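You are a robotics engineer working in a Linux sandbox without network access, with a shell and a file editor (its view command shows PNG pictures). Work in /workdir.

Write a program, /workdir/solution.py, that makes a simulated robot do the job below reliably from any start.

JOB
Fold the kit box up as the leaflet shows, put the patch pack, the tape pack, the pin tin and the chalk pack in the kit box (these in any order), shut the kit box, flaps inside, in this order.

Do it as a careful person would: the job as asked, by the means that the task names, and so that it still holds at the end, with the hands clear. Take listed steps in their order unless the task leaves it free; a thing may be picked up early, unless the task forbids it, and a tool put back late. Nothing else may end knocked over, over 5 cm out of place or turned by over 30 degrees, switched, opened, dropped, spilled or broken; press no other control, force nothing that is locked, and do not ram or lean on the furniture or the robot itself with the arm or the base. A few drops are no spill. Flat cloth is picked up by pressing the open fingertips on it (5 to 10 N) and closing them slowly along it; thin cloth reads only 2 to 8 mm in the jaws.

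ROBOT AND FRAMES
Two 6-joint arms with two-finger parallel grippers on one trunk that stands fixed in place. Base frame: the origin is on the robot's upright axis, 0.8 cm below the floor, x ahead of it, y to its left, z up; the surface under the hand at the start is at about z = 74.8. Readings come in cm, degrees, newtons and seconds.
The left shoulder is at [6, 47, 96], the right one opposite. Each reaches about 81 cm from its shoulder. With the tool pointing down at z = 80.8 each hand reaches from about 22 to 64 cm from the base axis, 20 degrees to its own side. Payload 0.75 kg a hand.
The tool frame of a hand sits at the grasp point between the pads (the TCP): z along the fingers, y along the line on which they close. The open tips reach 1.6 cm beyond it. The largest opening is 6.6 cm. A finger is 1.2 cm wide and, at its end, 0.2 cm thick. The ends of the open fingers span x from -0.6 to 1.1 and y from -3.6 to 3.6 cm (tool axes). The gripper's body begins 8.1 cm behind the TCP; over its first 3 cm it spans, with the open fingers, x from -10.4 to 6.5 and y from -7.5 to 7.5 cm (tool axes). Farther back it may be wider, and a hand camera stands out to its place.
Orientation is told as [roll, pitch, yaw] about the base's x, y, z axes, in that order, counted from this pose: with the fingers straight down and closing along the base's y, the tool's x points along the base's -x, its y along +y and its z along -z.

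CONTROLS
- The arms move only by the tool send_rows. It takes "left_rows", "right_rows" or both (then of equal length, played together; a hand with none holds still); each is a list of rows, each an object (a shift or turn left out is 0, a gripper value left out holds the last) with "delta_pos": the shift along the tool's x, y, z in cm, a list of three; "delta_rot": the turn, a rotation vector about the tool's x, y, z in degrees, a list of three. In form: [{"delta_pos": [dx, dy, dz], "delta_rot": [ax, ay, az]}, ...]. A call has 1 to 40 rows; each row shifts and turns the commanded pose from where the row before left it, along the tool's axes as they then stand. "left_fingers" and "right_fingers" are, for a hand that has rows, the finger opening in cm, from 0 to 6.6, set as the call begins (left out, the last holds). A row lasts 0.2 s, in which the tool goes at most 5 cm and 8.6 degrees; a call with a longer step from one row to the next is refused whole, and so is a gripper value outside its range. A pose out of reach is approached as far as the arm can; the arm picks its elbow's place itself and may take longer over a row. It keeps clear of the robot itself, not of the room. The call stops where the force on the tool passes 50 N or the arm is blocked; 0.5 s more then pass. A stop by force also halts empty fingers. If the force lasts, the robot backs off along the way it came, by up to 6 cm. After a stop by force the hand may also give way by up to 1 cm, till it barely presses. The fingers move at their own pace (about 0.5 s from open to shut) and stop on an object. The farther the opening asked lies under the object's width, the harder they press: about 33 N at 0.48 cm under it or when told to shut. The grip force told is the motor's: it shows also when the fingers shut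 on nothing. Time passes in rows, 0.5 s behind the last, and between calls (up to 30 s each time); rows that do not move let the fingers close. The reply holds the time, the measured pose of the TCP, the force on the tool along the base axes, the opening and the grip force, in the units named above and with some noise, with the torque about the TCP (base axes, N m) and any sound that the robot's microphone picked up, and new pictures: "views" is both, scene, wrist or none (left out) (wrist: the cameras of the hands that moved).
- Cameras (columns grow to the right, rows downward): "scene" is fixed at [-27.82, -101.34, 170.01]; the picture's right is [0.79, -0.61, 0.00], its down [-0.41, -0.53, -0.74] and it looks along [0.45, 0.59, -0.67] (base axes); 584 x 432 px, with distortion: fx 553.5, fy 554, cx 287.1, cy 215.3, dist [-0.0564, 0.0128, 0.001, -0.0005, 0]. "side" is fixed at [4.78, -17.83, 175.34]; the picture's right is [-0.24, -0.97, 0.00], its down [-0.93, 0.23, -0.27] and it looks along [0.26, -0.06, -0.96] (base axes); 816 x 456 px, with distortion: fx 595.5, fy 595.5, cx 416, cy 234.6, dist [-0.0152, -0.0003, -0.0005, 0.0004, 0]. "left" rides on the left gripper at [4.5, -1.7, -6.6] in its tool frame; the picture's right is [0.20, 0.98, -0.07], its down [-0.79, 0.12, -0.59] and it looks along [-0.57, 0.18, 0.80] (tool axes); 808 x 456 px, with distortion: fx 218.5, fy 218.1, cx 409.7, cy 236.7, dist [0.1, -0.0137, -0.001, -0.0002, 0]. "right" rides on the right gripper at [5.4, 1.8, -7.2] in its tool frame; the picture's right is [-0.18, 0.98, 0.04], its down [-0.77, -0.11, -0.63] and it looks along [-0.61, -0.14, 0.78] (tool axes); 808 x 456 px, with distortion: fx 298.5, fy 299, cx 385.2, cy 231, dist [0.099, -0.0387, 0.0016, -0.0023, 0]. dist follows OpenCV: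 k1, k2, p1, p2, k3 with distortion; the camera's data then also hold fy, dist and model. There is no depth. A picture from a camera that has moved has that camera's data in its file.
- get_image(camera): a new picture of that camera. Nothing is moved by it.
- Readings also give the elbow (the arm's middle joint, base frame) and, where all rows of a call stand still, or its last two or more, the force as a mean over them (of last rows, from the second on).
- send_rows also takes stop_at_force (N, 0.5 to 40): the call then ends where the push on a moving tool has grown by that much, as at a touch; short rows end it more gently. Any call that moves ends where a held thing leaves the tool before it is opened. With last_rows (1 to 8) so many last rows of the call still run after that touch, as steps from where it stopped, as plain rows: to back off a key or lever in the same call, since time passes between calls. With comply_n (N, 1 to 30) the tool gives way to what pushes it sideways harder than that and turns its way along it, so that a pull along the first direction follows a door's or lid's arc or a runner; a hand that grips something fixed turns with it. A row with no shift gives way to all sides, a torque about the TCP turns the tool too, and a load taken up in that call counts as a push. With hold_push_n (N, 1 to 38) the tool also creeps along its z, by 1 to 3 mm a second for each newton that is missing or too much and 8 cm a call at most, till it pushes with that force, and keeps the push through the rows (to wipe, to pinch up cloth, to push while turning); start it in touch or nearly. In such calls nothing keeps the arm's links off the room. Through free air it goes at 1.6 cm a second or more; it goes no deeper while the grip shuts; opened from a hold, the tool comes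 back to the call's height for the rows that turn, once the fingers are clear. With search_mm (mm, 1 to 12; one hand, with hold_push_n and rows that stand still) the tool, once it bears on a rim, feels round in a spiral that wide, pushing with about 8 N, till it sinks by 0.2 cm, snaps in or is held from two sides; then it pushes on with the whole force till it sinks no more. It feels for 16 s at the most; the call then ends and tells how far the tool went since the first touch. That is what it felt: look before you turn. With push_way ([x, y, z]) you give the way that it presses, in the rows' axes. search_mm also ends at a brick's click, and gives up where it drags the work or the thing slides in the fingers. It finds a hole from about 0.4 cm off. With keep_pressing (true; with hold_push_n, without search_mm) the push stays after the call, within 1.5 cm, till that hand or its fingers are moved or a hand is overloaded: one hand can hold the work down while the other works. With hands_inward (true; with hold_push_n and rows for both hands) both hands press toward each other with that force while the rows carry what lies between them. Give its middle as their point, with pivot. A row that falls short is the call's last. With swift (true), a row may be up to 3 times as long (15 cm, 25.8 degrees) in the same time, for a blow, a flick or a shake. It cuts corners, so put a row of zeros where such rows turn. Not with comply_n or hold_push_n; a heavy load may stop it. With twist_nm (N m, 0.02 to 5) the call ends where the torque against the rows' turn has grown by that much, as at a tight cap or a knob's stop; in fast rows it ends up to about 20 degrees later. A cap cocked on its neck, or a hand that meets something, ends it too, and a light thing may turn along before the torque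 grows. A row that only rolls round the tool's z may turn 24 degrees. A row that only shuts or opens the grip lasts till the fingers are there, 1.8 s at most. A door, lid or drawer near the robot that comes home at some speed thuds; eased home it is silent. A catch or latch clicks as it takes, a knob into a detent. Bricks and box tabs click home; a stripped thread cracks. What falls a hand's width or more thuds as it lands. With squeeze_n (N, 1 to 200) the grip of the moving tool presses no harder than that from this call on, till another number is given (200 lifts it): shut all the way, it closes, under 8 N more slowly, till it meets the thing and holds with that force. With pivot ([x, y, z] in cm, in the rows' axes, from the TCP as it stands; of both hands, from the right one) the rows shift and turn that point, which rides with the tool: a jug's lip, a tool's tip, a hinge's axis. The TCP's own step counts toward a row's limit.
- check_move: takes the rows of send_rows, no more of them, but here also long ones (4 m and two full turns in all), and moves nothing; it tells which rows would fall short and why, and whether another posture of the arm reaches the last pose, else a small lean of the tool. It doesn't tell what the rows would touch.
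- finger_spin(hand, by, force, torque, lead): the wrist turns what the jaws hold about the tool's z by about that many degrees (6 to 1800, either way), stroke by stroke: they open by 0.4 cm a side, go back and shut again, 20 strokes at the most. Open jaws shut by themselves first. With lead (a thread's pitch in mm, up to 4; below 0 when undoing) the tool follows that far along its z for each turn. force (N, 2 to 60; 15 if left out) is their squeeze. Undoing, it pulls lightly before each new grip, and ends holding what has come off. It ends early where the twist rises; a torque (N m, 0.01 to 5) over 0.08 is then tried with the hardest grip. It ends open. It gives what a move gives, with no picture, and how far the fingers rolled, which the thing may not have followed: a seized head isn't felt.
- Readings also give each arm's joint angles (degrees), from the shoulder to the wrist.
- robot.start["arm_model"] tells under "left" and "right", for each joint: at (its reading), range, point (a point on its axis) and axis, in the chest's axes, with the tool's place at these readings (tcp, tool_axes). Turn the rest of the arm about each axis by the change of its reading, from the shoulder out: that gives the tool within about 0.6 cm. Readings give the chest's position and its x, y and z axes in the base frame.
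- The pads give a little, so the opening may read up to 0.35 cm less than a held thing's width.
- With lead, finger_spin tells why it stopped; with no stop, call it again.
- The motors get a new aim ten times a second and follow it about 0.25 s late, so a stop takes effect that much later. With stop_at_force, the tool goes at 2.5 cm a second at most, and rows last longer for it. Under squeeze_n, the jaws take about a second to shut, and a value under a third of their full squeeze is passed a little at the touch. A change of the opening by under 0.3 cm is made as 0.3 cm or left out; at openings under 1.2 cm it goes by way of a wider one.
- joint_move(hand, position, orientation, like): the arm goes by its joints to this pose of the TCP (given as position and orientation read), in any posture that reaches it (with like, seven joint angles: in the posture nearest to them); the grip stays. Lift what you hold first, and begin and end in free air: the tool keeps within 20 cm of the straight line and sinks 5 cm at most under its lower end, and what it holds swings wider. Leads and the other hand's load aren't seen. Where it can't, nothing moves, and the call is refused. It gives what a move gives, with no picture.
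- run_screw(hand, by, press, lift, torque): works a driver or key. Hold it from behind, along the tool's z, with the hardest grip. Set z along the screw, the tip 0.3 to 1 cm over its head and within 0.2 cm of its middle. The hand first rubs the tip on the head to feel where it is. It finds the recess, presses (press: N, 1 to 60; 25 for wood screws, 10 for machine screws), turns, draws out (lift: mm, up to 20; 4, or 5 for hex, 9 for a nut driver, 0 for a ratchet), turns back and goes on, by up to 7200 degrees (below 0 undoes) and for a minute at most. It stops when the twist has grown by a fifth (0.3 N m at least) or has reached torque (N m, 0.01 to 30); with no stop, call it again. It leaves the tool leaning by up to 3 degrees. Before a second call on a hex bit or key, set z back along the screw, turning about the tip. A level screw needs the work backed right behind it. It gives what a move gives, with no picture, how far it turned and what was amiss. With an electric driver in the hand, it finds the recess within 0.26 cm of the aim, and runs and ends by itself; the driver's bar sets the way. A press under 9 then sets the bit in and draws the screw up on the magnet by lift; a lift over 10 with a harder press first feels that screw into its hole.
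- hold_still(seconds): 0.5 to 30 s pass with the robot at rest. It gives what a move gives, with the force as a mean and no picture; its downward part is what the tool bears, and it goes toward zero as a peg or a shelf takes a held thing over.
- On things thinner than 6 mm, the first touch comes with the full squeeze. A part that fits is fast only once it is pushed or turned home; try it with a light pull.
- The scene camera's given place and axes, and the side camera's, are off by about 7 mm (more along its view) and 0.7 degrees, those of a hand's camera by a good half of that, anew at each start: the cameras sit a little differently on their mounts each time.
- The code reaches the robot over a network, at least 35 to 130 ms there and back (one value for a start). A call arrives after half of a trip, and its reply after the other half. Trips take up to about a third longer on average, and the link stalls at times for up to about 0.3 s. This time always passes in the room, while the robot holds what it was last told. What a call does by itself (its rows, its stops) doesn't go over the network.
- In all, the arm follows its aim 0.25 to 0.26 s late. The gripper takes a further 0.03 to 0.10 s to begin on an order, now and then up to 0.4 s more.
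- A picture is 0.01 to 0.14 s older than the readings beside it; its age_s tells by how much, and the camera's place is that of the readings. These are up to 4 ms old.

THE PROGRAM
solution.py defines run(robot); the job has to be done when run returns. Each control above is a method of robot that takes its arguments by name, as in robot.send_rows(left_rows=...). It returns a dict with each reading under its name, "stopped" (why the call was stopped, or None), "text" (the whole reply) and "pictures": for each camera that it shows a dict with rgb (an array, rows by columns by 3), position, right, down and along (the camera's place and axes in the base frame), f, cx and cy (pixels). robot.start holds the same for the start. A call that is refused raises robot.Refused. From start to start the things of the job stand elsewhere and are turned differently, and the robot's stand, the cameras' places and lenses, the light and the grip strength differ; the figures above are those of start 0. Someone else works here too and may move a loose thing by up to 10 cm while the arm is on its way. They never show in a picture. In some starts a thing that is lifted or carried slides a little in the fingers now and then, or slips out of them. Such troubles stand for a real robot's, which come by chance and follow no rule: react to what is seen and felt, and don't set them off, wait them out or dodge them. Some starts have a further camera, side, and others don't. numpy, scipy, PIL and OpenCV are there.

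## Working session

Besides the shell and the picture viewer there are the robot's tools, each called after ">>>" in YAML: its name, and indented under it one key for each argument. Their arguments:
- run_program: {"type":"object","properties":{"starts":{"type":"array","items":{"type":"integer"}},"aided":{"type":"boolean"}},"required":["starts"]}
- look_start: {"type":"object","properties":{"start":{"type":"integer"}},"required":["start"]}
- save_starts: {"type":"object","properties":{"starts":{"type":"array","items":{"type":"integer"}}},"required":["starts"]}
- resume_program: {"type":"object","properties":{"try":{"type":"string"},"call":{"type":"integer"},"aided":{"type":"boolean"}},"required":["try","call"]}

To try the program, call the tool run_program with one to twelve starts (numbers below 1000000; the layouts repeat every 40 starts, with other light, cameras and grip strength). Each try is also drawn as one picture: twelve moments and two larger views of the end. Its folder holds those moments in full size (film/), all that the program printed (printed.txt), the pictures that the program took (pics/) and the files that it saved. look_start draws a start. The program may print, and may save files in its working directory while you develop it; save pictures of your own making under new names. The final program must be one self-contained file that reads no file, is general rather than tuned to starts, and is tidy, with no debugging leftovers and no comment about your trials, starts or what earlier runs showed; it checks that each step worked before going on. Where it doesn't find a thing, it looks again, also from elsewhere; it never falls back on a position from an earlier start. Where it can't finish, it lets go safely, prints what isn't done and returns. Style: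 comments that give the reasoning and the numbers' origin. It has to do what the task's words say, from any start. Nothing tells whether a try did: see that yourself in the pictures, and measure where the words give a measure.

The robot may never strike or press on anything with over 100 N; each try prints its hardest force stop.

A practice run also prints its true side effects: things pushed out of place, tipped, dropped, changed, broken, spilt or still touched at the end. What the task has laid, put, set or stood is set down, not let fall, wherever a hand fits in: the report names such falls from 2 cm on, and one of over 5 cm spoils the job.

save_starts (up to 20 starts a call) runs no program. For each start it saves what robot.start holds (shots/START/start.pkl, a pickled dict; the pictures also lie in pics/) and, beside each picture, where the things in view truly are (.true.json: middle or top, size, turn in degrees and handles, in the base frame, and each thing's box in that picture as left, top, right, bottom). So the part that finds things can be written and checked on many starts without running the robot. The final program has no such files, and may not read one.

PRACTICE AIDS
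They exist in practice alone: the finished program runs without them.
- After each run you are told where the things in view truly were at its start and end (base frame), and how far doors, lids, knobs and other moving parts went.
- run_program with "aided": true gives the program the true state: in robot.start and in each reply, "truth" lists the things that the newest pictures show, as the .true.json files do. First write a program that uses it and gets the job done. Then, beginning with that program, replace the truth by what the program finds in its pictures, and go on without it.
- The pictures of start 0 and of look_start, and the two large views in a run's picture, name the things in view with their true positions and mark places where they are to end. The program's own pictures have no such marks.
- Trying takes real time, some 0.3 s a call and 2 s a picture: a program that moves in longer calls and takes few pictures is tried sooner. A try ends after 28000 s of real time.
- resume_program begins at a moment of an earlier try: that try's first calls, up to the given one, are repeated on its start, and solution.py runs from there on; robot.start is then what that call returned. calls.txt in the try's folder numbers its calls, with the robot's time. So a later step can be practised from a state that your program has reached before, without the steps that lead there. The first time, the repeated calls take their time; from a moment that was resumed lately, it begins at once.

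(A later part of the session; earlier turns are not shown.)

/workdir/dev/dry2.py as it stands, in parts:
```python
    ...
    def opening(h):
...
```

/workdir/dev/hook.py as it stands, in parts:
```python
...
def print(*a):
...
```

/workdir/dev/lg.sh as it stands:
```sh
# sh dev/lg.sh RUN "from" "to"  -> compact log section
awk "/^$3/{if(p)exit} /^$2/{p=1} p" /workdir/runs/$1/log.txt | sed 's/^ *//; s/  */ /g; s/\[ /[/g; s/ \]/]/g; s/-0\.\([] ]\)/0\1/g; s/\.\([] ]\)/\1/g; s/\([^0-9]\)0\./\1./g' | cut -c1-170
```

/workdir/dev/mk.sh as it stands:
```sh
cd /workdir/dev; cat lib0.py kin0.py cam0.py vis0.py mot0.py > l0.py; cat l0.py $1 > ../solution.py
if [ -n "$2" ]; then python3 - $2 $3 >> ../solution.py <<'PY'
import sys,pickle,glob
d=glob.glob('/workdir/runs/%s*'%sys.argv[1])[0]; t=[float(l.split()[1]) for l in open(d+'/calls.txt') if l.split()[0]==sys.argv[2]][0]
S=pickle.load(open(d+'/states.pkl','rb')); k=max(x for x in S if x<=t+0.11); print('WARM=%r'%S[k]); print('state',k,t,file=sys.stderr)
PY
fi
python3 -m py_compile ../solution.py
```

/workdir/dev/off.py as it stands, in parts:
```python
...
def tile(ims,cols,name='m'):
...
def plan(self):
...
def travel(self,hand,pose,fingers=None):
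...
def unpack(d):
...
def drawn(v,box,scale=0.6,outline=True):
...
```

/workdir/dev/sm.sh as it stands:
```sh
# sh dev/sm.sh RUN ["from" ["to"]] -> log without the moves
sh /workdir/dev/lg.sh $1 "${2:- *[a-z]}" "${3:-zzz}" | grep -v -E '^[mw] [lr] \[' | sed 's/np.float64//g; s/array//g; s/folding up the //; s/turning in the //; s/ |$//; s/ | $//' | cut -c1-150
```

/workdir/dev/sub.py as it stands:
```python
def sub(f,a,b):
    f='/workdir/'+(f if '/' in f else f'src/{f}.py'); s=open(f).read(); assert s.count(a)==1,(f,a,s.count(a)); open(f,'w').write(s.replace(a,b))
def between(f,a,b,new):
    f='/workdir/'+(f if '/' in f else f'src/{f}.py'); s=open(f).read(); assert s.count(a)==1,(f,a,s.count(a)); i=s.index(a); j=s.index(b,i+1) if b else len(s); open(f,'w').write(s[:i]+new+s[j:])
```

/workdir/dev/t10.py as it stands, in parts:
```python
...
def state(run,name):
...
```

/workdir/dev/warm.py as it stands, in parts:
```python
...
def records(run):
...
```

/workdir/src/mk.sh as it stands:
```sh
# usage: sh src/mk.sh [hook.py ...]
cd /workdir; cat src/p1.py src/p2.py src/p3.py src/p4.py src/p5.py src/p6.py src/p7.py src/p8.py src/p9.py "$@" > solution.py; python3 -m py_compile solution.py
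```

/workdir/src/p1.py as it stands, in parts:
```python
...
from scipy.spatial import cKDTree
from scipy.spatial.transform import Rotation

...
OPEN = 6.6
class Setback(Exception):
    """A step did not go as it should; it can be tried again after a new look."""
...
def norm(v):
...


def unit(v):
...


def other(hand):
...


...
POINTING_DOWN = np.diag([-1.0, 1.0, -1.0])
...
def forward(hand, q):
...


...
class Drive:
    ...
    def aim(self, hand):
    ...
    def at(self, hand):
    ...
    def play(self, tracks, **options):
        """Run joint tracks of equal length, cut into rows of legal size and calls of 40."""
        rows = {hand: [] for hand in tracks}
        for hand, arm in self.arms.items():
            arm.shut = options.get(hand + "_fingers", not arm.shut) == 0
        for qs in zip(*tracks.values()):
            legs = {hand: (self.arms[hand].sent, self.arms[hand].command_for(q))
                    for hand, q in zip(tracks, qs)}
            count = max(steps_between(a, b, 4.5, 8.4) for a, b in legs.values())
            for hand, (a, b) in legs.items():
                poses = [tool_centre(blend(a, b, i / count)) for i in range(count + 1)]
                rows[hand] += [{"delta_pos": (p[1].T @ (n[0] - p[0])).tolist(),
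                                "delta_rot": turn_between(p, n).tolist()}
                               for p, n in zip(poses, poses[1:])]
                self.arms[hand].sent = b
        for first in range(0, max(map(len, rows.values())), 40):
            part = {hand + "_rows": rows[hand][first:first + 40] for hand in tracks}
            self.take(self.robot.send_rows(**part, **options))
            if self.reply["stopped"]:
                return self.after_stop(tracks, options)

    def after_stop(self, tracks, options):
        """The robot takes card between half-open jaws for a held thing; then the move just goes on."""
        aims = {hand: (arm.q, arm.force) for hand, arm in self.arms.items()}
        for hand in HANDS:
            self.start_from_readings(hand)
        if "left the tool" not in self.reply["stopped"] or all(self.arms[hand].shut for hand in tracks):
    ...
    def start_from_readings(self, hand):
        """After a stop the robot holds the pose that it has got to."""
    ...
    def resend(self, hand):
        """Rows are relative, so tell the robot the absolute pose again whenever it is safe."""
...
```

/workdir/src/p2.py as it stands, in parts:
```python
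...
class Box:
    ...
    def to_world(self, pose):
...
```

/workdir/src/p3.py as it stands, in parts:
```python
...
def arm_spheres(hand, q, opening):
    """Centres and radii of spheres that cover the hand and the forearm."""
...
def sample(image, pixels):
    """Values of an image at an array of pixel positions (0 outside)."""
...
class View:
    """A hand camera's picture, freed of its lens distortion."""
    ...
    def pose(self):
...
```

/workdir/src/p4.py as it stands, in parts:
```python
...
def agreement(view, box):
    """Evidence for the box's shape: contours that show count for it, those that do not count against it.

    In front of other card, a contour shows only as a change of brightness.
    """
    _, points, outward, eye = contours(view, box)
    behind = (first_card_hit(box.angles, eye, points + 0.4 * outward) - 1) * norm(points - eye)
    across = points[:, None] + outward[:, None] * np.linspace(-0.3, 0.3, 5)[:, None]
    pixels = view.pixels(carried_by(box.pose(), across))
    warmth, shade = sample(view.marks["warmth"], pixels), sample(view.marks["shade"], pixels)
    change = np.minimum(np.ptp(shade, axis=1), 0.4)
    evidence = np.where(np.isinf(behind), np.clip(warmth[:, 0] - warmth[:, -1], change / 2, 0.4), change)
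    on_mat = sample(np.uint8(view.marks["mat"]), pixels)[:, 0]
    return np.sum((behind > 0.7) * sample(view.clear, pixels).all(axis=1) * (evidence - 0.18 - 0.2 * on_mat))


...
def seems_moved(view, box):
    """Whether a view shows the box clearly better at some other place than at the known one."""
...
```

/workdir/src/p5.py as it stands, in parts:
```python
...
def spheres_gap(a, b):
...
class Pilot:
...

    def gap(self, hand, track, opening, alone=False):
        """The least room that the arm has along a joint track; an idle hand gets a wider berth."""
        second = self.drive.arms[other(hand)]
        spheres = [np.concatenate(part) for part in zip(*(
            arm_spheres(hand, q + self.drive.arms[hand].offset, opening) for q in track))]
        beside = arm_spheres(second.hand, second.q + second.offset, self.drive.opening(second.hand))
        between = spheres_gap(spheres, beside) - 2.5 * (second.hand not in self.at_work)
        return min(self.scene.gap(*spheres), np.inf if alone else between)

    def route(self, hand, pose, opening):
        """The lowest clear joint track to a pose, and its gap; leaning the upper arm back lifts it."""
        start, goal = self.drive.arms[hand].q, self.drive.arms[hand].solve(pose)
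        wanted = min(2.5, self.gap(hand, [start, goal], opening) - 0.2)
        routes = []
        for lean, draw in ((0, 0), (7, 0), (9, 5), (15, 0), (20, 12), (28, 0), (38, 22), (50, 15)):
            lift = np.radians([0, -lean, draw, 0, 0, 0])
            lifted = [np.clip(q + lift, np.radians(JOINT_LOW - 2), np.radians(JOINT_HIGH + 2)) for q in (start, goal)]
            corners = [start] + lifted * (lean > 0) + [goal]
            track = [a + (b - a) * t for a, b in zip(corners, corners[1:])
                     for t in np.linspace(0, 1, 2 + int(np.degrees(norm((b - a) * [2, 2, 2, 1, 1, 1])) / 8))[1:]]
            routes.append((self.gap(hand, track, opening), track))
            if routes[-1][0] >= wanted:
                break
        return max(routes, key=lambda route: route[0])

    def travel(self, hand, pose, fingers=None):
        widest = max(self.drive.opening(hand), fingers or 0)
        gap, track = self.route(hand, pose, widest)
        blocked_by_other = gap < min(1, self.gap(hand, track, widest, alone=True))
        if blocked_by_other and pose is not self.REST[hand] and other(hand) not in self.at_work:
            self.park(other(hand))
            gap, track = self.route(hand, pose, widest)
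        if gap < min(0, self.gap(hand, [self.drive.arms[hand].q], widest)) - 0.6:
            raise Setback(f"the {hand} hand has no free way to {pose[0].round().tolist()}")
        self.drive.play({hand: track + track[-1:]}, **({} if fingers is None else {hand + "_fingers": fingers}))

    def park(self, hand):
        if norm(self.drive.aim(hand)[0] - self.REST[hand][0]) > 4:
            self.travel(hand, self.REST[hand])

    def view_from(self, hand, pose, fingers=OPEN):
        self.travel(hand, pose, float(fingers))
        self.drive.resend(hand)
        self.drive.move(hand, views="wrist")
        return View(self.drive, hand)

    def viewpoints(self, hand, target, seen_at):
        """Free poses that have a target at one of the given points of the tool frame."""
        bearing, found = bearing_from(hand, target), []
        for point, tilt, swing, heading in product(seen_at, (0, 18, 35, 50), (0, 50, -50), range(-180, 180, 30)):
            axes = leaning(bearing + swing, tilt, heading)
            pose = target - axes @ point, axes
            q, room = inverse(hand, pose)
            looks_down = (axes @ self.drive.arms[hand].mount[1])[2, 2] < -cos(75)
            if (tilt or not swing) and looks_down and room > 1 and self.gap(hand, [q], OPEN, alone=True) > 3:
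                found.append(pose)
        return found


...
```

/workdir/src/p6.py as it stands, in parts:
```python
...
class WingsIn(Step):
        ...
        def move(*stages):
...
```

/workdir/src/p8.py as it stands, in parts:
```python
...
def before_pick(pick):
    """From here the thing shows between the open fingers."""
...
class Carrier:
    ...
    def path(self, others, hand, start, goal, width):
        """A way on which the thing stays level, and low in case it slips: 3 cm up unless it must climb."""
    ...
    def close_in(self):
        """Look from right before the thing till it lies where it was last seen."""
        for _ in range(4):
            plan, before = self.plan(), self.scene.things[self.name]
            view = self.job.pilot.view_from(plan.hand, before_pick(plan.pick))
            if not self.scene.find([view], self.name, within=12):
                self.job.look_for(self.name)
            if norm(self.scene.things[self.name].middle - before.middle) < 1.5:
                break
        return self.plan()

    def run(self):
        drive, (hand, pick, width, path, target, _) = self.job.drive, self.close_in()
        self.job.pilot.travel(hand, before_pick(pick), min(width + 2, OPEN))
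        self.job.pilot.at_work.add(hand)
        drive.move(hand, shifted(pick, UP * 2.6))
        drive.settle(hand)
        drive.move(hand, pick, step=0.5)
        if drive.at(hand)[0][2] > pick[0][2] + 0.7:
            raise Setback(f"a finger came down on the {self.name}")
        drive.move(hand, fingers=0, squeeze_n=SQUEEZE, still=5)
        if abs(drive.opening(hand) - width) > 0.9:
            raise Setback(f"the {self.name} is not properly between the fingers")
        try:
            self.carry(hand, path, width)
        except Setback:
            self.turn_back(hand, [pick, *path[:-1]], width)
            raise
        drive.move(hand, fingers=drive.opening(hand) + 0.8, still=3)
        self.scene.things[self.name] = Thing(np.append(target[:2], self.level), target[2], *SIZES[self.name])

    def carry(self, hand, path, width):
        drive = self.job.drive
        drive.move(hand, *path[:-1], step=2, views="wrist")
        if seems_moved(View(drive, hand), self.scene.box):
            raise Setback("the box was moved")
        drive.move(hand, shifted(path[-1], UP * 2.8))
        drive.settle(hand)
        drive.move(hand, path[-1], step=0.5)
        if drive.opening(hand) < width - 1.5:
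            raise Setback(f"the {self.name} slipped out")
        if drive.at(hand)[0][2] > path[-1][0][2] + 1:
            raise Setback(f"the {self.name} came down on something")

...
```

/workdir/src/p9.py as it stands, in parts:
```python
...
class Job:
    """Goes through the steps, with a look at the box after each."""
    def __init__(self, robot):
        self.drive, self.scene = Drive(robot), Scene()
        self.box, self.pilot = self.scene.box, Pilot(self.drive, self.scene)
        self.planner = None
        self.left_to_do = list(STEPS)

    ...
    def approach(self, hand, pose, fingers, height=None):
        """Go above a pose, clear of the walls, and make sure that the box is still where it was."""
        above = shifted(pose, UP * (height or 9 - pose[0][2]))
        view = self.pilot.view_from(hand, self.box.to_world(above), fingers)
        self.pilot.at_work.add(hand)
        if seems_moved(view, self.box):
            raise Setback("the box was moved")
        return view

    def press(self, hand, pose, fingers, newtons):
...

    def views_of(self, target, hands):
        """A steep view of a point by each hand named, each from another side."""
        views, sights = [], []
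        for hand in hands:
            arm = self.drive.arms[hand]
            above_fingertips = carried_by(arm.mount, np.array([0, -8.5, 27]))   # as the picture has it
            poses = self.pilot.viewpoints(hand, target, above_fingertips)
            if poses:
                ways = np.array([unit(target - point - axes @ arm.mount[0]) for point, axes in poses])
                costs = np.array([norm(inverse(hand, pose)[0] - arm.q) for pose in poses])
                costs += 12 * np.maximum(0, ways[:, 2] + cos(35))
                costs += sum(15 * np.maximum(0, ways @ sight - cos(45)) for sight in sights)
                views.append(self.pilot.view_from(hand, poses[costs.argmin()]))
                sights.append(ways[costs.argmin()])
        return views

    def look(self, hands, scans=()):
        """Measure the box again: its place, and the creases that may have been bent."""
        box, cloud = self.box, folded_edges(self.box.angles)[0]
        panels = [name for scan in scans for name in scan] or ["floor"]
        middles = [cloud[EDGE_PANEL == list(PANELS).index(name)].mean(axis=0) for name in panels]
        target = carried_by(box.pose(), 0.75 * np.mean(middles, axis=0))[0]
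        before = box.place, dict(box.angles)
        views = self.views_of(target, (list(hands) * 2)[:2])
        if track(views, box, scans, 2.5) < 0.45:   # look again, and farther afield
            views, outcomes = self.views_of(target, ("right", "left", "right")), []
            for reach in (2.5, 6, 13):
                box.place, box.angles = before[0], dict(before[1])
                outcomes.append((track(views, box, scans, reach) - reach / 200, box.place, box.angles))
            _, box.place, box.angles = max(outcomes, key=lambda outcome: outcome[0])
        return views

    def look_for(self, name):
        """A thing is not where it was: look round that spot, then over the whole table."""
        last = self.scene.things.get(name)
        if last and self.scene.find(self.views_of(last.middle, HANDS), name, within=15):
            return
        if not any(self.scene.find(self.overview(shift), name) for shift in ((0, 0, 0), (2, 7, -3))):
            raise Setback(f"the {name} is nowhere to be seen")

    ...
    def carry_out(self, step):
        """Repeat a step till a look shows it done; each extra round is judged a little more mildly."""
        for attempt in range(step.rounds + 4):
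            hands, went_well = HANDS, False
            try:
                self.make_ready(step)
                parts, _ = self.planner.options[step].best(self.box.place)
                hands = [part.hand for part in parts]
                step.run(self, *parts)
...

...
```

>>> resume_program:
  try: "053_start130"
  call: 1226
  aided: true

```text
start 130: the program ran to its end; ended at 2521 s after 574 calls; force stops 0; side effects: kit pins was dropped, not set down; pin tin was let fall 70 cm into its place; picture: runs/055_start130/film.png
truly, at the start (base frame, cm): kit box middle [41.6, -17.6, 74.0], turned 172.0 degrees; patch pack middle [37.7, 22.1, 74.8], turned -26.0 degrees; kit box inside top [41.6, -17.7, 74.1], turned 172.0 degrees; tape pack middle [41.1, 5.8, 74.7], turned -18.0 degrees; pin tin middle [31.1, 10.8, 74.8], turned 168.0 degrees; chalk pack middle [52.2, 15.4, 74.7], turned -151.0 degrees; side wall middle [48.5, 29.4, 79.7], turned -142.0 degrees; side wall middle [53.0, 33.0, 79.7], turned -142.0 degrees; slotted block middle [50.7, 31.2, 75.0], turned -142.0 degrees; kit box right front ear middle [31.8, -5.4, 74.0], turned to -0.0 degrees (shut 90.0, open 0.0); kit box right side middle [30.4, -16.0, 74.0], turned to -0.0 degrees (shut 90.0, open 0.0); kit box front wall middle [43.1, -6.8, 74.0], turned to -0.0 degrees (shut 90.0, open 0.0); kit box wall top middle [43.5, -3.9, 74.0], turned to -0.0 degrees (shut 90.0, open 0.0); reel rod middle [47.2, 47.8, 81.0], turned 87.0 degrees; kit box inner wall middle [43.9, -1.0, 74.0], turned to -0.0 degrees (shut 90.0, open 0.0); kit box right back ear middle [28.9, -26.7, 74.0], turned to 0.0 degrees (shut 90.0, open 0.0)
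truly, at the end (base frame, cm): kit box middle [37.5, 2.8, 74.0], turned -162.0 degrees; patch pack middle [37.7, 22.1, 74.8], turned -26.0 degrees; kit box inside top [37.6, 2.6, 74.1], turned -162.0 degrees; tape pack middle [34.0, 4.8, 75.0], turned -162.0 degrees; chalk pack middle [52.2, 15.4, 74.7], turned -151.0 degrees; rod collar middle [29.3, 48.4, 74.3], turned 135.0 degrees; rod collar middle [34.9, 48.0, 74.3], turned 102.0 degrees; reel rod middle [47.2, 47.8, 81.0], turned 87.0 degrees; kit box right lid wing middle [33.0, -13.0, 85.6], turned to 64.2 degrees (shut 90.0, open 0.0); side wall middle [48.5, 29.4, 79.7], turned -142.0 degrees; kit box lid flap middle [42.5, -12.6, 91.9], turned to 103.4 degrees (shut 90.0, open 0.0); side wall middle [53.0, 33.0, 79.7], turned -142.0 degrees; kit box wall top middle [35.1, 10.3, 79.3], turned to 83.8 degrees (shut 90.0, open 0.0); slotted block middle [50.7, 31.2, 75.0], turned -142.0 degrees; kit box lid middle [42.2, -11.7, 84.5], turned to 23.1 degrees (shut 90.0, open 0.0); reel rod middle [56.5, 47.3, 81.0], turned 87.0 degrees
truly, parts that move: kit box right front ear turns from 90 (shut) to 0 (open) degrees: -0 at the start, -14 to 157.9 on the way, 89.6 at the end; kit box right side turns from 90 (shut) to 0 (open) degrees: -0 at the start, -0 to 141.4 on the way, 89 at the end; kit box front wall turns from 90 (shut) to 0 (open) degrees: -0 at the start, -0.1 to 94.2 on the way, 89.5 at the end; kit box wall top turns from 90 (shut) to 0 (open) degrees: -0 at the start, -0.2 to 84 on the way, 83.8 at the end; kit box inner wall turns from 90 (shut) to 0 (open) degrees: -0 at the start, -0 to 130.4 on the way, 95.4 at the end; kit box right back ear turns from 90 (shut) to 0 (open) degrees: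 0 at the start, -13.9 to 156.1 on the way, 92.6 at the end; kit box back wall turns from 90 (shut) to 0 (open) degrees: -0 at the start, -1.2 to 90.6 on the way, 42.6 at the end; kit box left front ear turns from 90 (shut) to 0 (open) degrees: -0 at the start, -18.8 to 158.4 on the way, 89.6 at the end
Stopped: packing the pin tin did not succeed. Not done: packing the pin tin; packing the patch pack; packing the chalk pack; bring
sim 2521 real 694
```

```bash
cd /workdir && cat /tmp/dry.txt | cut -c1-330; sh dev/sm.sh 055_start130 | head -60; sh dev/lg.sh 055_start130 raising packing | grep -E '^[mw] r' | tail -48 | awk 'NR%2==0'
```

```text
40 532 calls 1109 s cpu 22
   <fasi><nesi><thin><baea>pin chalk patch <baea><frea><frea><frwa>tape <frwa><newi><fawi><thtu><thli><tapa>WAY [14.07  4.36 17.44] [ 4 13 16] 4.4 -1.5; WAY [10.06 -1.55  8.37] [ 1  3 13] -1.5 -1.5; the right hand has no free way to [53.0, -2.0, 83.0]; WAY [14.07  4.36 17.44] [ 4 13 16] 4.4 -1.5; WAY [10.06 -1.55  8.37] [ 1  3 1
53 583 calls 1249 s cpu 18
   <fasi>pin <nesi><thin><baea><baea><frea><frea><frwa><frwa><newi><fawi><thtu><thli><tapa><piti><papa><chpa><wiin><thli>
44 587 calls 1264 s cpu 20
   <fasi>tape <nesi><thin><baea>patch pin <baea><frea><frea><frwa><frwa><newi>WAY [ 5.62 11.21 15.1 ] [ 4 13 13] 0.2 -0.6; WAY [20.75 29.9  30.69] [13 16 13] 20.8 -0.6; WAY [11.28  5.64 10.1 ] [12 16 16] 0.2 0.2; WAY [14.62 11.76 17.14] [12 13 13] 6.2 0.2; the left hand has no free way to [27.0, 38.0, 104.0]; <fawi><thtu><thli><
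66 575 calls 1239 s cpu 19
   <fasi><nesi><thin><baea>patch tape <baea><frea><frea><frwa><frwa><newi><fawi><thtu><thli><tapa><piti><papa><chpa><wiin><thli>
74 589 calls 1270 s cpu 20
   <fasi><nesi><thin><baea>tape patch <baea><frea><frea><frwa><frwa><newi><fawi><thtu><thli><tapa><piti><papa><chpa><wiin><thli>
51 597 calls 1305 s cpu 20
   <fasi>patch chalk <nesi><thin><baea><baea><frea><frea><frwa><frwa><newi><fawi><thtu><thli><tapa><piti><papa><chpa><wiin><thli>
raising the back wall and the lid
moving the box to [38.0, 2.0, 15.0]
[1733] look .67 [38.2 2.1 14.8] d[.2 .1 -.2]
[1835] look .67 [38.1 2 15.1] d[-.1 -.1 .4] ba=47(46) li=23(24)
packing the tape pack
find ('tape pack',) {'within': 12} True ('ta', ([33.8, 34.9]), 30, 7.8, 3.9, 'd', ([-.2, -.1]))
[1875] look .44 [38 2.2 14.6] d[-.1 .2 -.5]
[1894] look .56 [38.1 2.2 14.5] d[-.1 .3 -.7]
[1894] look6 .55 [38.1 2.2 14.5] d[-.1 .3 -.7]
[1894] look13 .55 [38.1 2.2 14.5] d[-.1 .3 -.7]
find ('tape pack',) {'within': 4} True ('ta', ([34.8, 4.5]), 14, 7.8, 3.3, 'd', ([0 , .4]))
packing the pin tin
find ('pin tin',) {'within': 12} True ('pi', ([29.9, 25.1]), 135, 4.1, 4.1, 'd', ([-.1, .1]))
the left hand is held 4.1 cm off its aim
[1943] heard: thud
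[1956] look .46 [37.9 2.7 17.3] d[-.2 .4 2.8] | ri=83 in=95 ba=42 li=23
find ('pin tin',) {'within': 12} False ('pi', ([29.9, 25.1]), 135, 4.1, 4.1, 'd', ([., 0]))
find ('pin tin',) {'within': 15} False ('pi', ([29.9, 25.1]), 135, 4.1, 4.1, 'd', ([., 0]))
find ('pin tin',) {} False ('pi', ([29.9, 25.1]), 135, 4.1, 4.1, 'd', ([., 0]))
find ('pin tin',) {} False ('pi', ([29.9, 25.1]), 135, 4.1, 4.1, 'd', ([., 0]))
the pin tin is nowhere to be seen
[2089] look .55 [37.9 2.7 17.7] d[0 .1 .4]
find ('pin tin',) {'within': 12} False ('pi', ([29.9, 25.1]), 135, 4.1, 4.1, 'd', ([., 0]))
find ('pin tin',) {'within': 15} False ('pi', ([29.9, 25.1]), 135, 4.1, 4.1, 'd', ([., 0]))
find ('pin tin',) {} True ('pi', ([20.6, -31.4]), 59, 4.8, 4.3, 'd', ([-9.3, -56.5]))
find ('pin tin',) {'within': 12} False ('pi', ([20.6, -31.4]), 59, 4.8, 4.3, 'd', ([., 0]))
find ('pin tin',) {'within': 15} False ('pi', ([20.6, -31.4]), 59, 4.8, 4.3, 'd', ([., 0]))
find ('pin tin',) {} True ('pi', ([20.8, -31.1]), 90, 5.4, 3.5, 'd', ([.2, .3]))
the pin tin is not properly between the fingers
[2251] look .54 [37.9 2.7 17.7] d[0 0 0]
find ('pin tin',) {'within': 12} False ('pi', ([20.8, -31.1]), 90, 5.4, 3.5, 'd', ([., 0]))
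find ('pin tin',) {'within': 15} False ('pi', ([20.8, -31.1]), 90, 5.4, 3.5, 'd', ([., 0]))
find ('pin tin',) {} True ('pi', ([20.9, -31.2]), 90, 5.7, 3.2, 'd', ([.1, -.1]))
the pin tin is not properly between the fingers
[2337] look .54 [37.9 2.7 17.7] d[0 0 0]
find ('pin tin',) {'within': 12} False ('pi', ([20.9, -31.2]), 90, 5.7, 3.2, 'd', ([., 0]))
find ('pin tin',) {'within': 15} False ('pi', ([20.9, -31.2]), 90, 5.7, 3.2, 'd', ([., 0]))
find ('pin tin',) {} True ('pi', ([20.9, -31]), 90, 5.1, 3.2, 'd', ([0 , .2]))
the pin tin is not properly between the fingers
[2422] look .54 [37.9 2.7 17.7] d[0 0 0]
find ('pin tin',) {'within': 12} False ('pi', ([20.9, -31]), 90, 5.1, 3.2, 'd', ([., 0]))
find ('pin tin',) {'within': 15} False ('pi', ([20.9, -31]), 90, 5.1, 3.2, 'd', ([., 0]))
find ('pin tin',) {} True ('pi', ([20.6, -31.2]), 72, 5.1, 3.4, 'd', ([-.3, -.2]))
the pin tin is not properly between the fingers
[2509] look .53 [37.9 2.7 17.8] d[0 0 .1]
Stopped: packing the pin tin did not succeed Not done: packing the pin tin; packing the patch pack; packing the chalk pack; bringing the lid's wings i
sim 2521 real 694
m r [-10.6 -27.4 5.9] e[-.1 .1 0] F[1 -1 1] w3.91/0 
m r [-8.9 -24.9 2.4] e[.2 0 -.1] F[-2 -1 2] w1.10/0 
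m r [-9.1 -24.8 3.3] e[.1 0 -.1] F[2 0 -5] w.25/5 
m r [-9.2 -24.2 5.1] e[0 0 -.1] F[1 0 -3] w.27/6 li=5 nw=66
m r [-9.1 -23.6 6.8] e[0 -.1 -.1] F[1 -1 -1] w.27/6 li=8
m r [-9.1 -22.7 8.3] e[0 -.2 -.2] F[2 0 -5] w.25/5 li=12
m r [-9.1 -22.7 8.3] e[0 -.2 -.2] F[0 0 -4] w.25/5 
m r [-9.1 -18.5 13.3] e[.1 -.6 -.2] F[-3 -4 -2] w.27/5 
m r [-9.1 -12.2 16] e[.2 -.7 -.1] F[-4 -5 0] w.27/6 
m r [-9.3 -5 16.2] e[.1 -.4 .2] F[-3 -5 2] w.29/6 ba=90 li=3 tu=113 fbe=90
w r [-9.3 -2 14.7] e[.2 -.7 -.2] F[-5 -8 -1] w.25/5 
m r [-9.3 -2 14.8] e[.2 -.3 -.1] F[7 6 -1] w.25/5 
m r [-9.4 -2.6 15] e[.1 .1 .4] F[7 7 1] w.25/5 
m r [-9.4 -3.3 14.9] e[.1 .3 .9] F[7 6 6] w.25/6 ba=82 li=24
m r [-9.4 -4.2 14.2] e[.1 .2 .9] F[6 4 5] w.27/6 ba=65 li=44
m r [-9.4 -4.2 14.1] e[.1 .2 .8] F[6 5 3] w.25/5 
m r [-9.4 -6.4 14.6] e[.1 .1 .2] F[5 6 0] w.27/7 li=44 tu=126
m r [-9.3 -8.7 15.2] e[0 .1 .1] F[5 5 0] w.27/6 li=37 tu=103
m r [-9.3 -11.2 15.4] e[0 0 -.1] F[6 6 0] w.27/6 li=30
w r [-9.3 -12.3 15.3] e[0 .1 -.1] F[5 6 -2] w.25/6 
m r [-11.2 -8.4 16.5] e[-.2 -.2 -.1] F[-3 -4 0] w2.95/0 ba=46
m r [-11.1 -8.3 17] e[-.1 -.1 -.1] F[1 0 -4] w2.95/0 
m r [-11.1 -8.3 17.9] e[-.1 -.1 -.2] F[1 0 -3] w2.95/0 
```

```bash
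cd /workdir
awk '$2>1915 && $2<1950' runs/055_start130/calls.txt | tr '\n' ';'; ls runs/055_start130/film; python3 - <<'E'
exec(open('/workdir/dev/t10.py').read().split("if __name__")[0])
S,W=state('055_start130','pin tin')
print(W['reply']['text'][:1500])
for k,d in records('055_start130'):
    if k in('near','find') and 1900<d['t']<1960:
        V,box,A=unpack(d); print(k,d['t'],V[0].arm.hand,forward(V[0].arm.hand,V[0].q+V[0].arm.offset)[0],np.degrees(V[0].q))
        if k=='near': tile([drawn(V[0],box,1)],1)
E
```

```text
1488 1919.2 s send_rows;1489 1925.2 s send_rows;1490 1926.0 s send_rows;1491 1927.0 s send_rows;1492 1928.6 s hold_still;1493 1937.2 s send_rows;1494 1941.6 s send_rows;1495 1943.4 s send_rows;1496 1944.9 s send_rows;1497 1947.0 s send_rows;1498 1948.2 s joint_move;1499 1949.0 s send_rows;00_0s.png
01_1261s.png
02_1753s.png
03_1771s.png
04_1788s.png
05_1804s.png
06_1813s.png
07_1817s.png
08_1821s.png
09_1957s.png
10_2251s.png
11_2521s.png
t: 1894.2
left_position: [42.05, 10.67, 90.92]
left_orientation: [32.3, 7.7, 151.0]
left_wrist_force: [4.5, -3.1, -1.0]
left_mean force: [4.18, -2.79, -1.21]
left_moment: [0.06, 0.01, -0.04]
left_opening: 6.55
left_gripper_force: 0.1
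left_joint angles: [33.4, 28.3, 0.0, 85.1, 36.6, 61.6, 165.7]
left_elbow: [22.29, 36.31, 119.61]
right_position: [40.03, -3.6, 93.73]
right_orientation: [0.6, -1.4, 118.3]
right_wrist_force: [1.6, 0.9, 1.5]
right_mean force: [0.58, 1.01, 1.75]
right_moment: [-0.1, 0.07, 0.0]
right_opening: 6.55
right_gripper_force: 0.1
right_joint angles: [51.3, 44.0, 0.0, 45.5, 1.5, 90.5, -67.0]
right_elbow: [21.7, -27.4, 113.39]
right joints allow a turn about the tool's z of: [240.0, -100.0]
chest position: [-0.0, 0.01, 96.01]
chest axes: [[1.0, 0.0, 0.0], [0.0, 1.0, 0.0], [0.0, 0.0, 1.0]]
find 1902.4 left [30.05 25.06 83.42] [ -43.26    7.82  123.51    2.47   49.45 -133.87]
near 1926.0 left [39.58  9.68 81.56] [-48.82  37.93  77.23   2.33  66.    65.8 ]
```

View /workdir/pics/m.png

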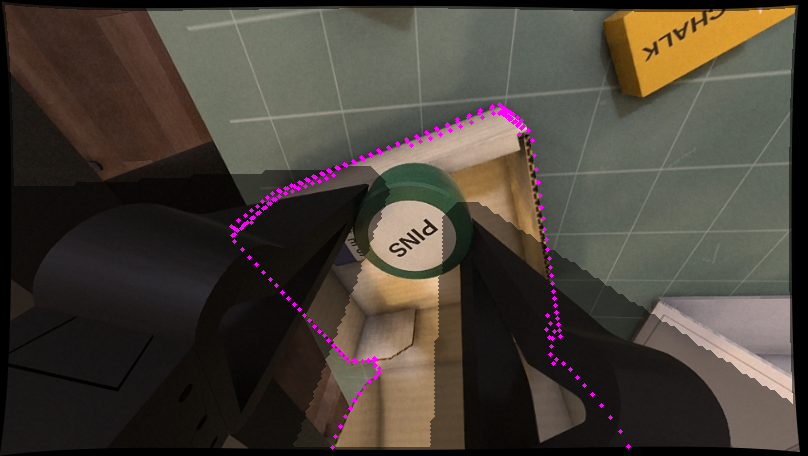

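```bash
cd /workdir && cat > /tmp/e.py <<'E'

def run(robot):
    job = Job(robot); d = job.drive
    def show(tag):
        print(tag, d.reply['stopped'], [l for l in d.reply['text'].split('\n') if not l.startswith(('left_', 'right_', 'chest', 't:'))], [k for k in d.reply if not k.startswith(('left_', 'right_', 'chest'))], (d.at('left')[0] - d.aim('left')[0]).round(1))
    job.pilot.view_from('left', (np.array([34., 22, 90]), POINTING_DOWN))
    job.pilot.view_from('right', (np.array([34., -6, 90]), POINTING_DOWN))
    d.move('left', (np.array([34., 2, 90]), POINTING_DOWN)); show('in')
    d.move('left'); show('still')
    d.move('left', (np.array([34., 22, 90]), POINTING_DOWN)); show('out')
    d.resend('left'); show('resend')
    d.move('left', (np.array([34., 2, 90]), POINTING_DOWN), (np.array([34., 22, 90]), POINTING_DOWN)); show('inout')
E
sh src/mk.sh /tmp/e.py
```

```text
(no output)
```

>>> run_program:
  starts: [130]
  aided: true

```text
start 130: the program ran to its end; ended at 16 s after 11 calls; force stops 0; side effects: none; picture: runs/056_start130/film.png
truly, at the start (base frame, cm): kit box middle [41.6, -17.6, 74.0], turned 172.0 degrees; patch pack middle [37.7, 22.1, 74.8], turned -26.0 degrees; kit box inside top [41.6, -17.7, 74.1], turned 172.0 degrees; tape pack middle [41.1, 5.8, 74.7], turned -18.0 degrees; pin tin middle [31.1, 10.8, 74.8], turned 168.0 degrees; chalk pack middle [52.2, 15.4, 74.7], turned -151.0 degrees; side wall middle [48.5, 29.4, 79.7], turned -142.0 degrees; side wall middle [53.0, 33.0, 79.7], turned -142.0 degrees; slotted block middle [50.7, 31.2, 75.0], turned -142.0 degrees; kit box right front ear middle [31.8, -5.4, 74.0], turned to -0.0 degrees (shut 90.0, open 0.0); kit box right side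 middle [30.4, -16.0, 74.0], turned to -0.0 degrees (shut 90.0, open 0.0); kit box front wall middle [43.1, -6.8, 74.0], turned to -0.0 degrees (shut 90.0, open 0.0); kit box wall top middle [43.5, -3.9, 74.0], turned to -0.0 degrees (shut 90.0, open 0.0); reel rod middle [47.2, 47.8, 81.0], turned 87.0 degrees; kit box inner wall middle [43.9, -1.0, 74.0], turned to -0.0 degrees (shut 90.0, open 0.0); kit box right back ear middle [28.9, -26.7, 74.0], turned to 0.0 degrees (shut 90.0, open 0.0)
truly, at the end (base frame, cm): kit box middle [41.6, -17.6, 74.0], turned 172.0 degrees; patch pack middle [37.7, 22.1, 74.8], turned -26.0 degrees; kit box inside top [41.6, -17.7, 74.1], turned 172.0 degrees; tape pack middle [41.1, 5.8, 74.7], turned -18.0 degrees; pin tin middle [31.1, 10.8, 74.8], turned 168.0 degrees; chalk pack middle [52.2, 15.4, 74.7], turned -151.0 degrees; kit box front wall middle [43.1, -6.8, 74.0], turned to -0.0 degrees (shut 90.0, open 0.0); kit box right front ear middle [31.8, -5.4, 74.0], turned to -0.0 degrees (shut 90.0, open 0.0); kit box wall top middle [43.5, -3.9, 74.0], turned to -0.0 degrees (shut 90.0, open 0.0); kit box inner wall middle [43.9, -1.0, 74.0], turned to -0.0 degrees (shut 90.0, open 0.0); kit box right side middle [30.4, -16.0, 74.0], turned to -0.0 degrees (shut 90.0, open 0.0); kit box left front ear middle [54.2, -8.4, 74.0], turned to -0.0 degrees (shut 90.0, open 0.0); kit box left side middle [52.8, -19.1, 74.0], turned to -0.0 degrees (shut 90.0, open 0.0); kit box back wall middle [40.1, -28.3, 74.0], turned to -0.0 degrees (shut 90.0, open 0.0); kit box right back ear middle [28.9, -26.7, 74.0], turned to 0.0 degrees (shut 90.0, open 0.0); side wall middle [48.5, 29.4, 79.7], turned -142.0 degrees
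truly, parts that move: kit box right front ear turns from 90 (shut) to 0 (open) degrees: -0 at the start, -0 to -0 on the way, -0 at the end; kit box right side turns from 90 (shut) to 0 (open) degrees: -0 at the start, -0 to -0 on the way, -0 at the end; kit box front wall turns from 90 (shut) to 0 (open) degrees: -0 at the start, -0 to -0 on the way, -0 at the end; kit box wall top turns from 90 (shut) to 0 (open) degrees: -0 at the start, -0 to -0 on the way, -0 at the end; kit box inner wall turns from 90 (shut) to 0 (open) degrees: -0 at the start, -0 to -0 on the way, -0 at the end; kit box right back ear turns from 90 (shut) to 0 (open) degrees: 0 at the start, 0 to 0 on the way, 0 at the end; kit box back wall turns from 90 (shut) to 0 (open) degrees: -0 at the start, -0 to -0 on the way, -0 at the end; kit box left front ear turns from 90 (shut) to 0 (open) degrees: -0 at the start, -0 to -0 on the way, -0 at the end
in None ['left hand out of reach, approached as far as the arm can: row 8 (row 8: the arm would meet the other arm; short by 0.8 cm and 0.0 degrees)', "left joints allow a turn about the tool's z of: [40.0, -110.0]"] ['stopped', 'text', 't', 'left hand out of reach, approached as far as the arm can', "left joints allow a turn about the tool's z of", 'truth', 'pictures'] [ 4.2  4.7 -0.3]
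still None ["left joints allow a turn about the tool's z of: [40.0, -110.0]"] ['stopped', 'text', 't', "left joints allow a turn about the tool's z of", 'truth', 'pictures'] [ 4.2  4.7 -0.3]
out None ["left joints allow a turn about the tool's z of: [210.0, -130.0]"] ['stopped', 'text', 't', "left joints allow a turn about the tool's z of", 'truth', 'pictures'] [ 0.   0.9 -0.1]
resend None [] ['stopped', 'text', 't', 'truth', 'pictures'] [-0.   0.4  0.2]
inout None ['left hand out of reach, approached as far as the arm can: row 8 (row 8: the arm would meet the other arm; short by 0.8 cm and 0.0 degrees)', "left joints allow a turn about the tool's z of: [40.0, -110.0]"] ['stopped', 'text', 't', 'left hand out of reach, approached as far as the arm can', "left joints allow a turn about the tool's z of", 'truth', 'pictures'] [  4.3 -15.4  -0.2]
```

```bash
cd /workdir
python3 - <<'E'
import sys; sys.path.insert(0,'dev')
from sub import *
sub('p1','''                return self.after_stop(tracks, options)
''','''                return self.after_stop(tracks, options)
            if "out of reach" in self.reply["text"]:   # the robot has dropped the rows that were left
                for hand in tracks:
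                    self.start_from_readings(hand)
                    self.resend(hand)
                raise Setback("a move fell short")
''')
between('p5','    def gap(self, hand, track, opening, alone=False):','    def route(','''    def gap(self, hand, track, opening, berth=2.5):
        """The least room that the arm has along a joint track; the other arm gets an extra berth."""
        second = self.drive.arms[other(hand)]
        spheres = [np.concatenate(part) for part in zip(*(
            arm_spheres(hand, q + self.drive.arms[hand].offset, opening) for q in track))]
        beside = arm_spheres(second.hand, second.q + second.offset, self.drive.opening(second.hand))
        return min(self.scene.gap(*spheres), spheres_gap(spheres, beside) - berth * (second.hand not in self.at_work))

''')
between('p5','    def travel(self, hand, pose, fingers=None):','    def view_from(','''    def travel(self, hand, pose, fingers=None):
        widest = max(self.drive.opening(hand), fingers or 0)
        gap, track = self.route(hand, pose, widest)
        if gap < min(1, self.gap(hand, track, widest, berth=-99)) and pose is not self.REST[hand]:
            self.make_room(hand)
            _, track = self.route(hand, pose, widest)
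        at_start, on_the_way = (self.gap(hand, qs, widest, berth=0) for qs in ([self.drive.arms[hand].q], track))
        if on_the_way < min(0, at_start) - 0.6:
            raise Setback(f"the {hand} hand has no free way to {pose[0].round().tolist()}")
        self.drive.play({hand: track + track[-1:]}, **({} if fingers is None else {hand + "_fingers": fingers}))

    def park(self, hand):
        if norm(self.drive.aim(hand)[0] - self.REST[hand][0]) > 4:
            self.travel(hand, self.REST[hand])

    def make_room(self, hand):
        """Send the other hand to its rest unless it is at work; this one may have to leave first."""
        if other(hand) not in self.at_work:
            try:
                self.park(other(hand))
            except Setback:
                self.park(hand)
                self.park(other(hand))

''')
sub('p5',"self.gap(hand, [q], OPEN, alone=True) > 3","self.gap(hand, [q], OPEN, berth=-99) > 3")
sub('p8','''            view = self.job.pilot.view_from(plan.hand, before_pick(plan.pick))''','''            self.job.pilot.make_room(plan.hand)
            view = self.job.pilot.view_from(plan.hand, before_pick(plan.pick))''')
sub('p8','''        self.job.pilot.travel(hand, before_pick(pick), min(width + 2, OPEN))''','''        self.job.pilot.make_room(hand)
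        self.job.pilot.travel(hand, before_pick(pick), min(width + 2, OPEN))''')
sub('p8','''        if seems_moved(View(drive, hand), self.scene.box):
            raise Setback("the box was moved")
''','''        self.job.check_place(View(drive, hand))
''')
sub('p9','''        view = self.pilot.view_from(hand, self.box.to_world(above), fingers)
        self.pilot.at_work.add(hand)
        if seems_moved(view, self.box):
            raise Setback("the box was moved")
        return view
''','''        self.pilot.make_room(hand)
        view = self.pilot.view_from(hand, self.box.to_world(above), fingers)
        self.pilot.at_work.add(hand)
        self.check_place(view)
        return view

    def check_place(self, view):
        """A close view can mislead: once a full look has borne the place out, it is not doubted again."""
        if self.doubted is None or norm(self.doubted[:2] - self.box.place[:2]) > 1.5:
            if seems_moved(view, self.box):
                self.doubted = self.box.place
                raise Setback("the box seems to have been moved")
''')
sub('p9','''        self.planner = None
''','''        self.planner, self.doubted = None, None
''')
sub('p9','''        for attempt in range(step.rounds + 4):
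''','''        self.doubted = None
        for attempt in range(step.rounds + 4):
''')
between('p9','        before = box.place, dict(box.angles)\n','    def look_for(','''        before, outcomes = (box.place, dict(box.angles)), []
        for cameras, distance, reaches, enough in (((list(hands) * 2)[:2], 27, [2.5], 0.45),
                                                   (("right", "left", "right"), 27, [2.5, 6, 13], 0.35),
                                                   (("left", "right", "left", "right"), 38, [6, 13, 20], 0.3)):
            views = self.views_of(target, cameras, distance)
            for reach in reaches:
                box.place, box.angles = before[0], dict(before[1])
                outcomes.append((track(views, box, scans, reach) - reach / 200, box.place, box.angles))
            share, box.place, box.angles = max(outcomes, key=lambda outcome: outcome[0])
            if share > enough:
                return views
        box.place, box.angles = before
        raise Setback("the box is not to be made out in the pictures")

''')
sub('p9','def views_of(self, target, hands):','def views_of(self, target, hands, distance=27):')
sub('p9','np.array([0, -8.5, 27]))','np.array([0, -0.31, 1]) * distance)')
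E
grep -n "alone" src/*.py dev/off.py; OMP_NUM_THREADS=1 python3 dev/t6.py '053*' turning folding lifting locking
```

```text
fold side 33 med 1.2 p80 2.0 bad 0
fold inner 8 med 1.0 p80 1.7 bad 0
turn side 27 med 1.6 p80 3.0 bad 3 53_129@777:76/83 53_129@993:76/83 53_129@849:76/83
turn ear 27 med -1.5 p80 92.6 bad 8 53_126@1471:0/97 53_126@1399:1/97 53_126@1328:0/97 53_129@993:3/96 53_129@849:3/96 53_124@966:2/95
lift front 4 med 0.5 p80 2.0 bad 0
lift inner 4 med 0.1 p80 2.4 bad 0
lock front 6 med -0.2 p80 3.3 bad 1 53_126@1592:58/51
lock rim 6 med -10.7 p80 20.3 bad 4 53_124@1250:0/32 53_130@1301:60/80 53_124@1430:60/80 53_123@1470:89/79
lock inner 6 med -2.5 p80 8.6 bad 3 53_124@1250:65/79 53_126@1592:79/71 53_126@1780:99/91
lock side 12 med 0.5 p80 1.7 bad 0
fold wing 14 med 0.5 p80 1.7 bad 0
fold tuck 10 med 1.1 p80 2.0 bad 1 53_124@1712:27/37
share [0.42 0.55 0.63 0.78] time [0.76 4.92] 53_126@1523:0.42
```

```bash
cd /workdir && python3 - <<'E'
import sys; sys.path.insert(0,'dev')
from sub import *
sub('p4','''    return np.sum((behind > 0.7) * sample(view.clear, pixels).all(axis=1) * (evidence - 0.18 - 0.2 * on_mat))''',
'''    telling = (behind > 0.7) & sample(view.clear, pixels).all(axis=1)
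    # Rims that line up, as those of a panel seen edge-on do, share the one contour that shows.
    sights = np.hstack([unit(points - eye) * norm(eye), 0.4 * outward])[telling]
    crowding = np.maximum(0, 1 - cdist(sights, sights) / 0.7).sum(axis=1)
    return np.sum((evidence - 0.18 - 0.2 * on_mat)[telling] / crowding)''')
sub('p1',"from scipy.spatial.transform","from scipy.spatial.distance import cdist\nfrom scipy.spatial.transform")
E
OMP_NUM_THREADS=1 python3 dev/t6.py '053*' turning; cat dev/t5.py | cut -c1-250; python3 dev/t5.py 53_129@993 53_126@1471 track
```

```text
turn side 27 med 1.6 p80 2.7 bad 0
turn ear 27 med 0.2 p80 2.7 bad 0
share [0.51 0.52 0.57 0.78] time [4.86 5.43]
# python3 dev/t5.py RUN@t ... [raw]  draws looks with truth angles
exec(open('/workdir/dev/off.py').read())
ims=[]; raw='raw' in sys.argv
for a in sys.argv[1:]:
    if '@' not in a: continue
    run,t=a.split('@'); run=glob.glob('/workdir/runs/*'+run.replace('_','_start'))[-1].split('/')[-1]
    for k,d in records(run):
        if k=='look' and abs(d['t']-int(t))<2:
            V,box,A=unpack(d); box.angles.update(A); st={s.name:s for s in STEPS}[d['step']]; (box.angles.update(st.result),print(round(track(V,box,st.scans,2.5),2),box.place,{short(n):round(box.angles[n]) for s in st.scans for n in s})) if 'track' i
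tile(ims,2 if len(ims)<5 else 4)
0.86 [37.95 -5.99  7.93] {'ns': 83, 'nbe': 96}
0.52 [41.85  1.7  15.11] {'ns': 88, 'nfe': 96}
```

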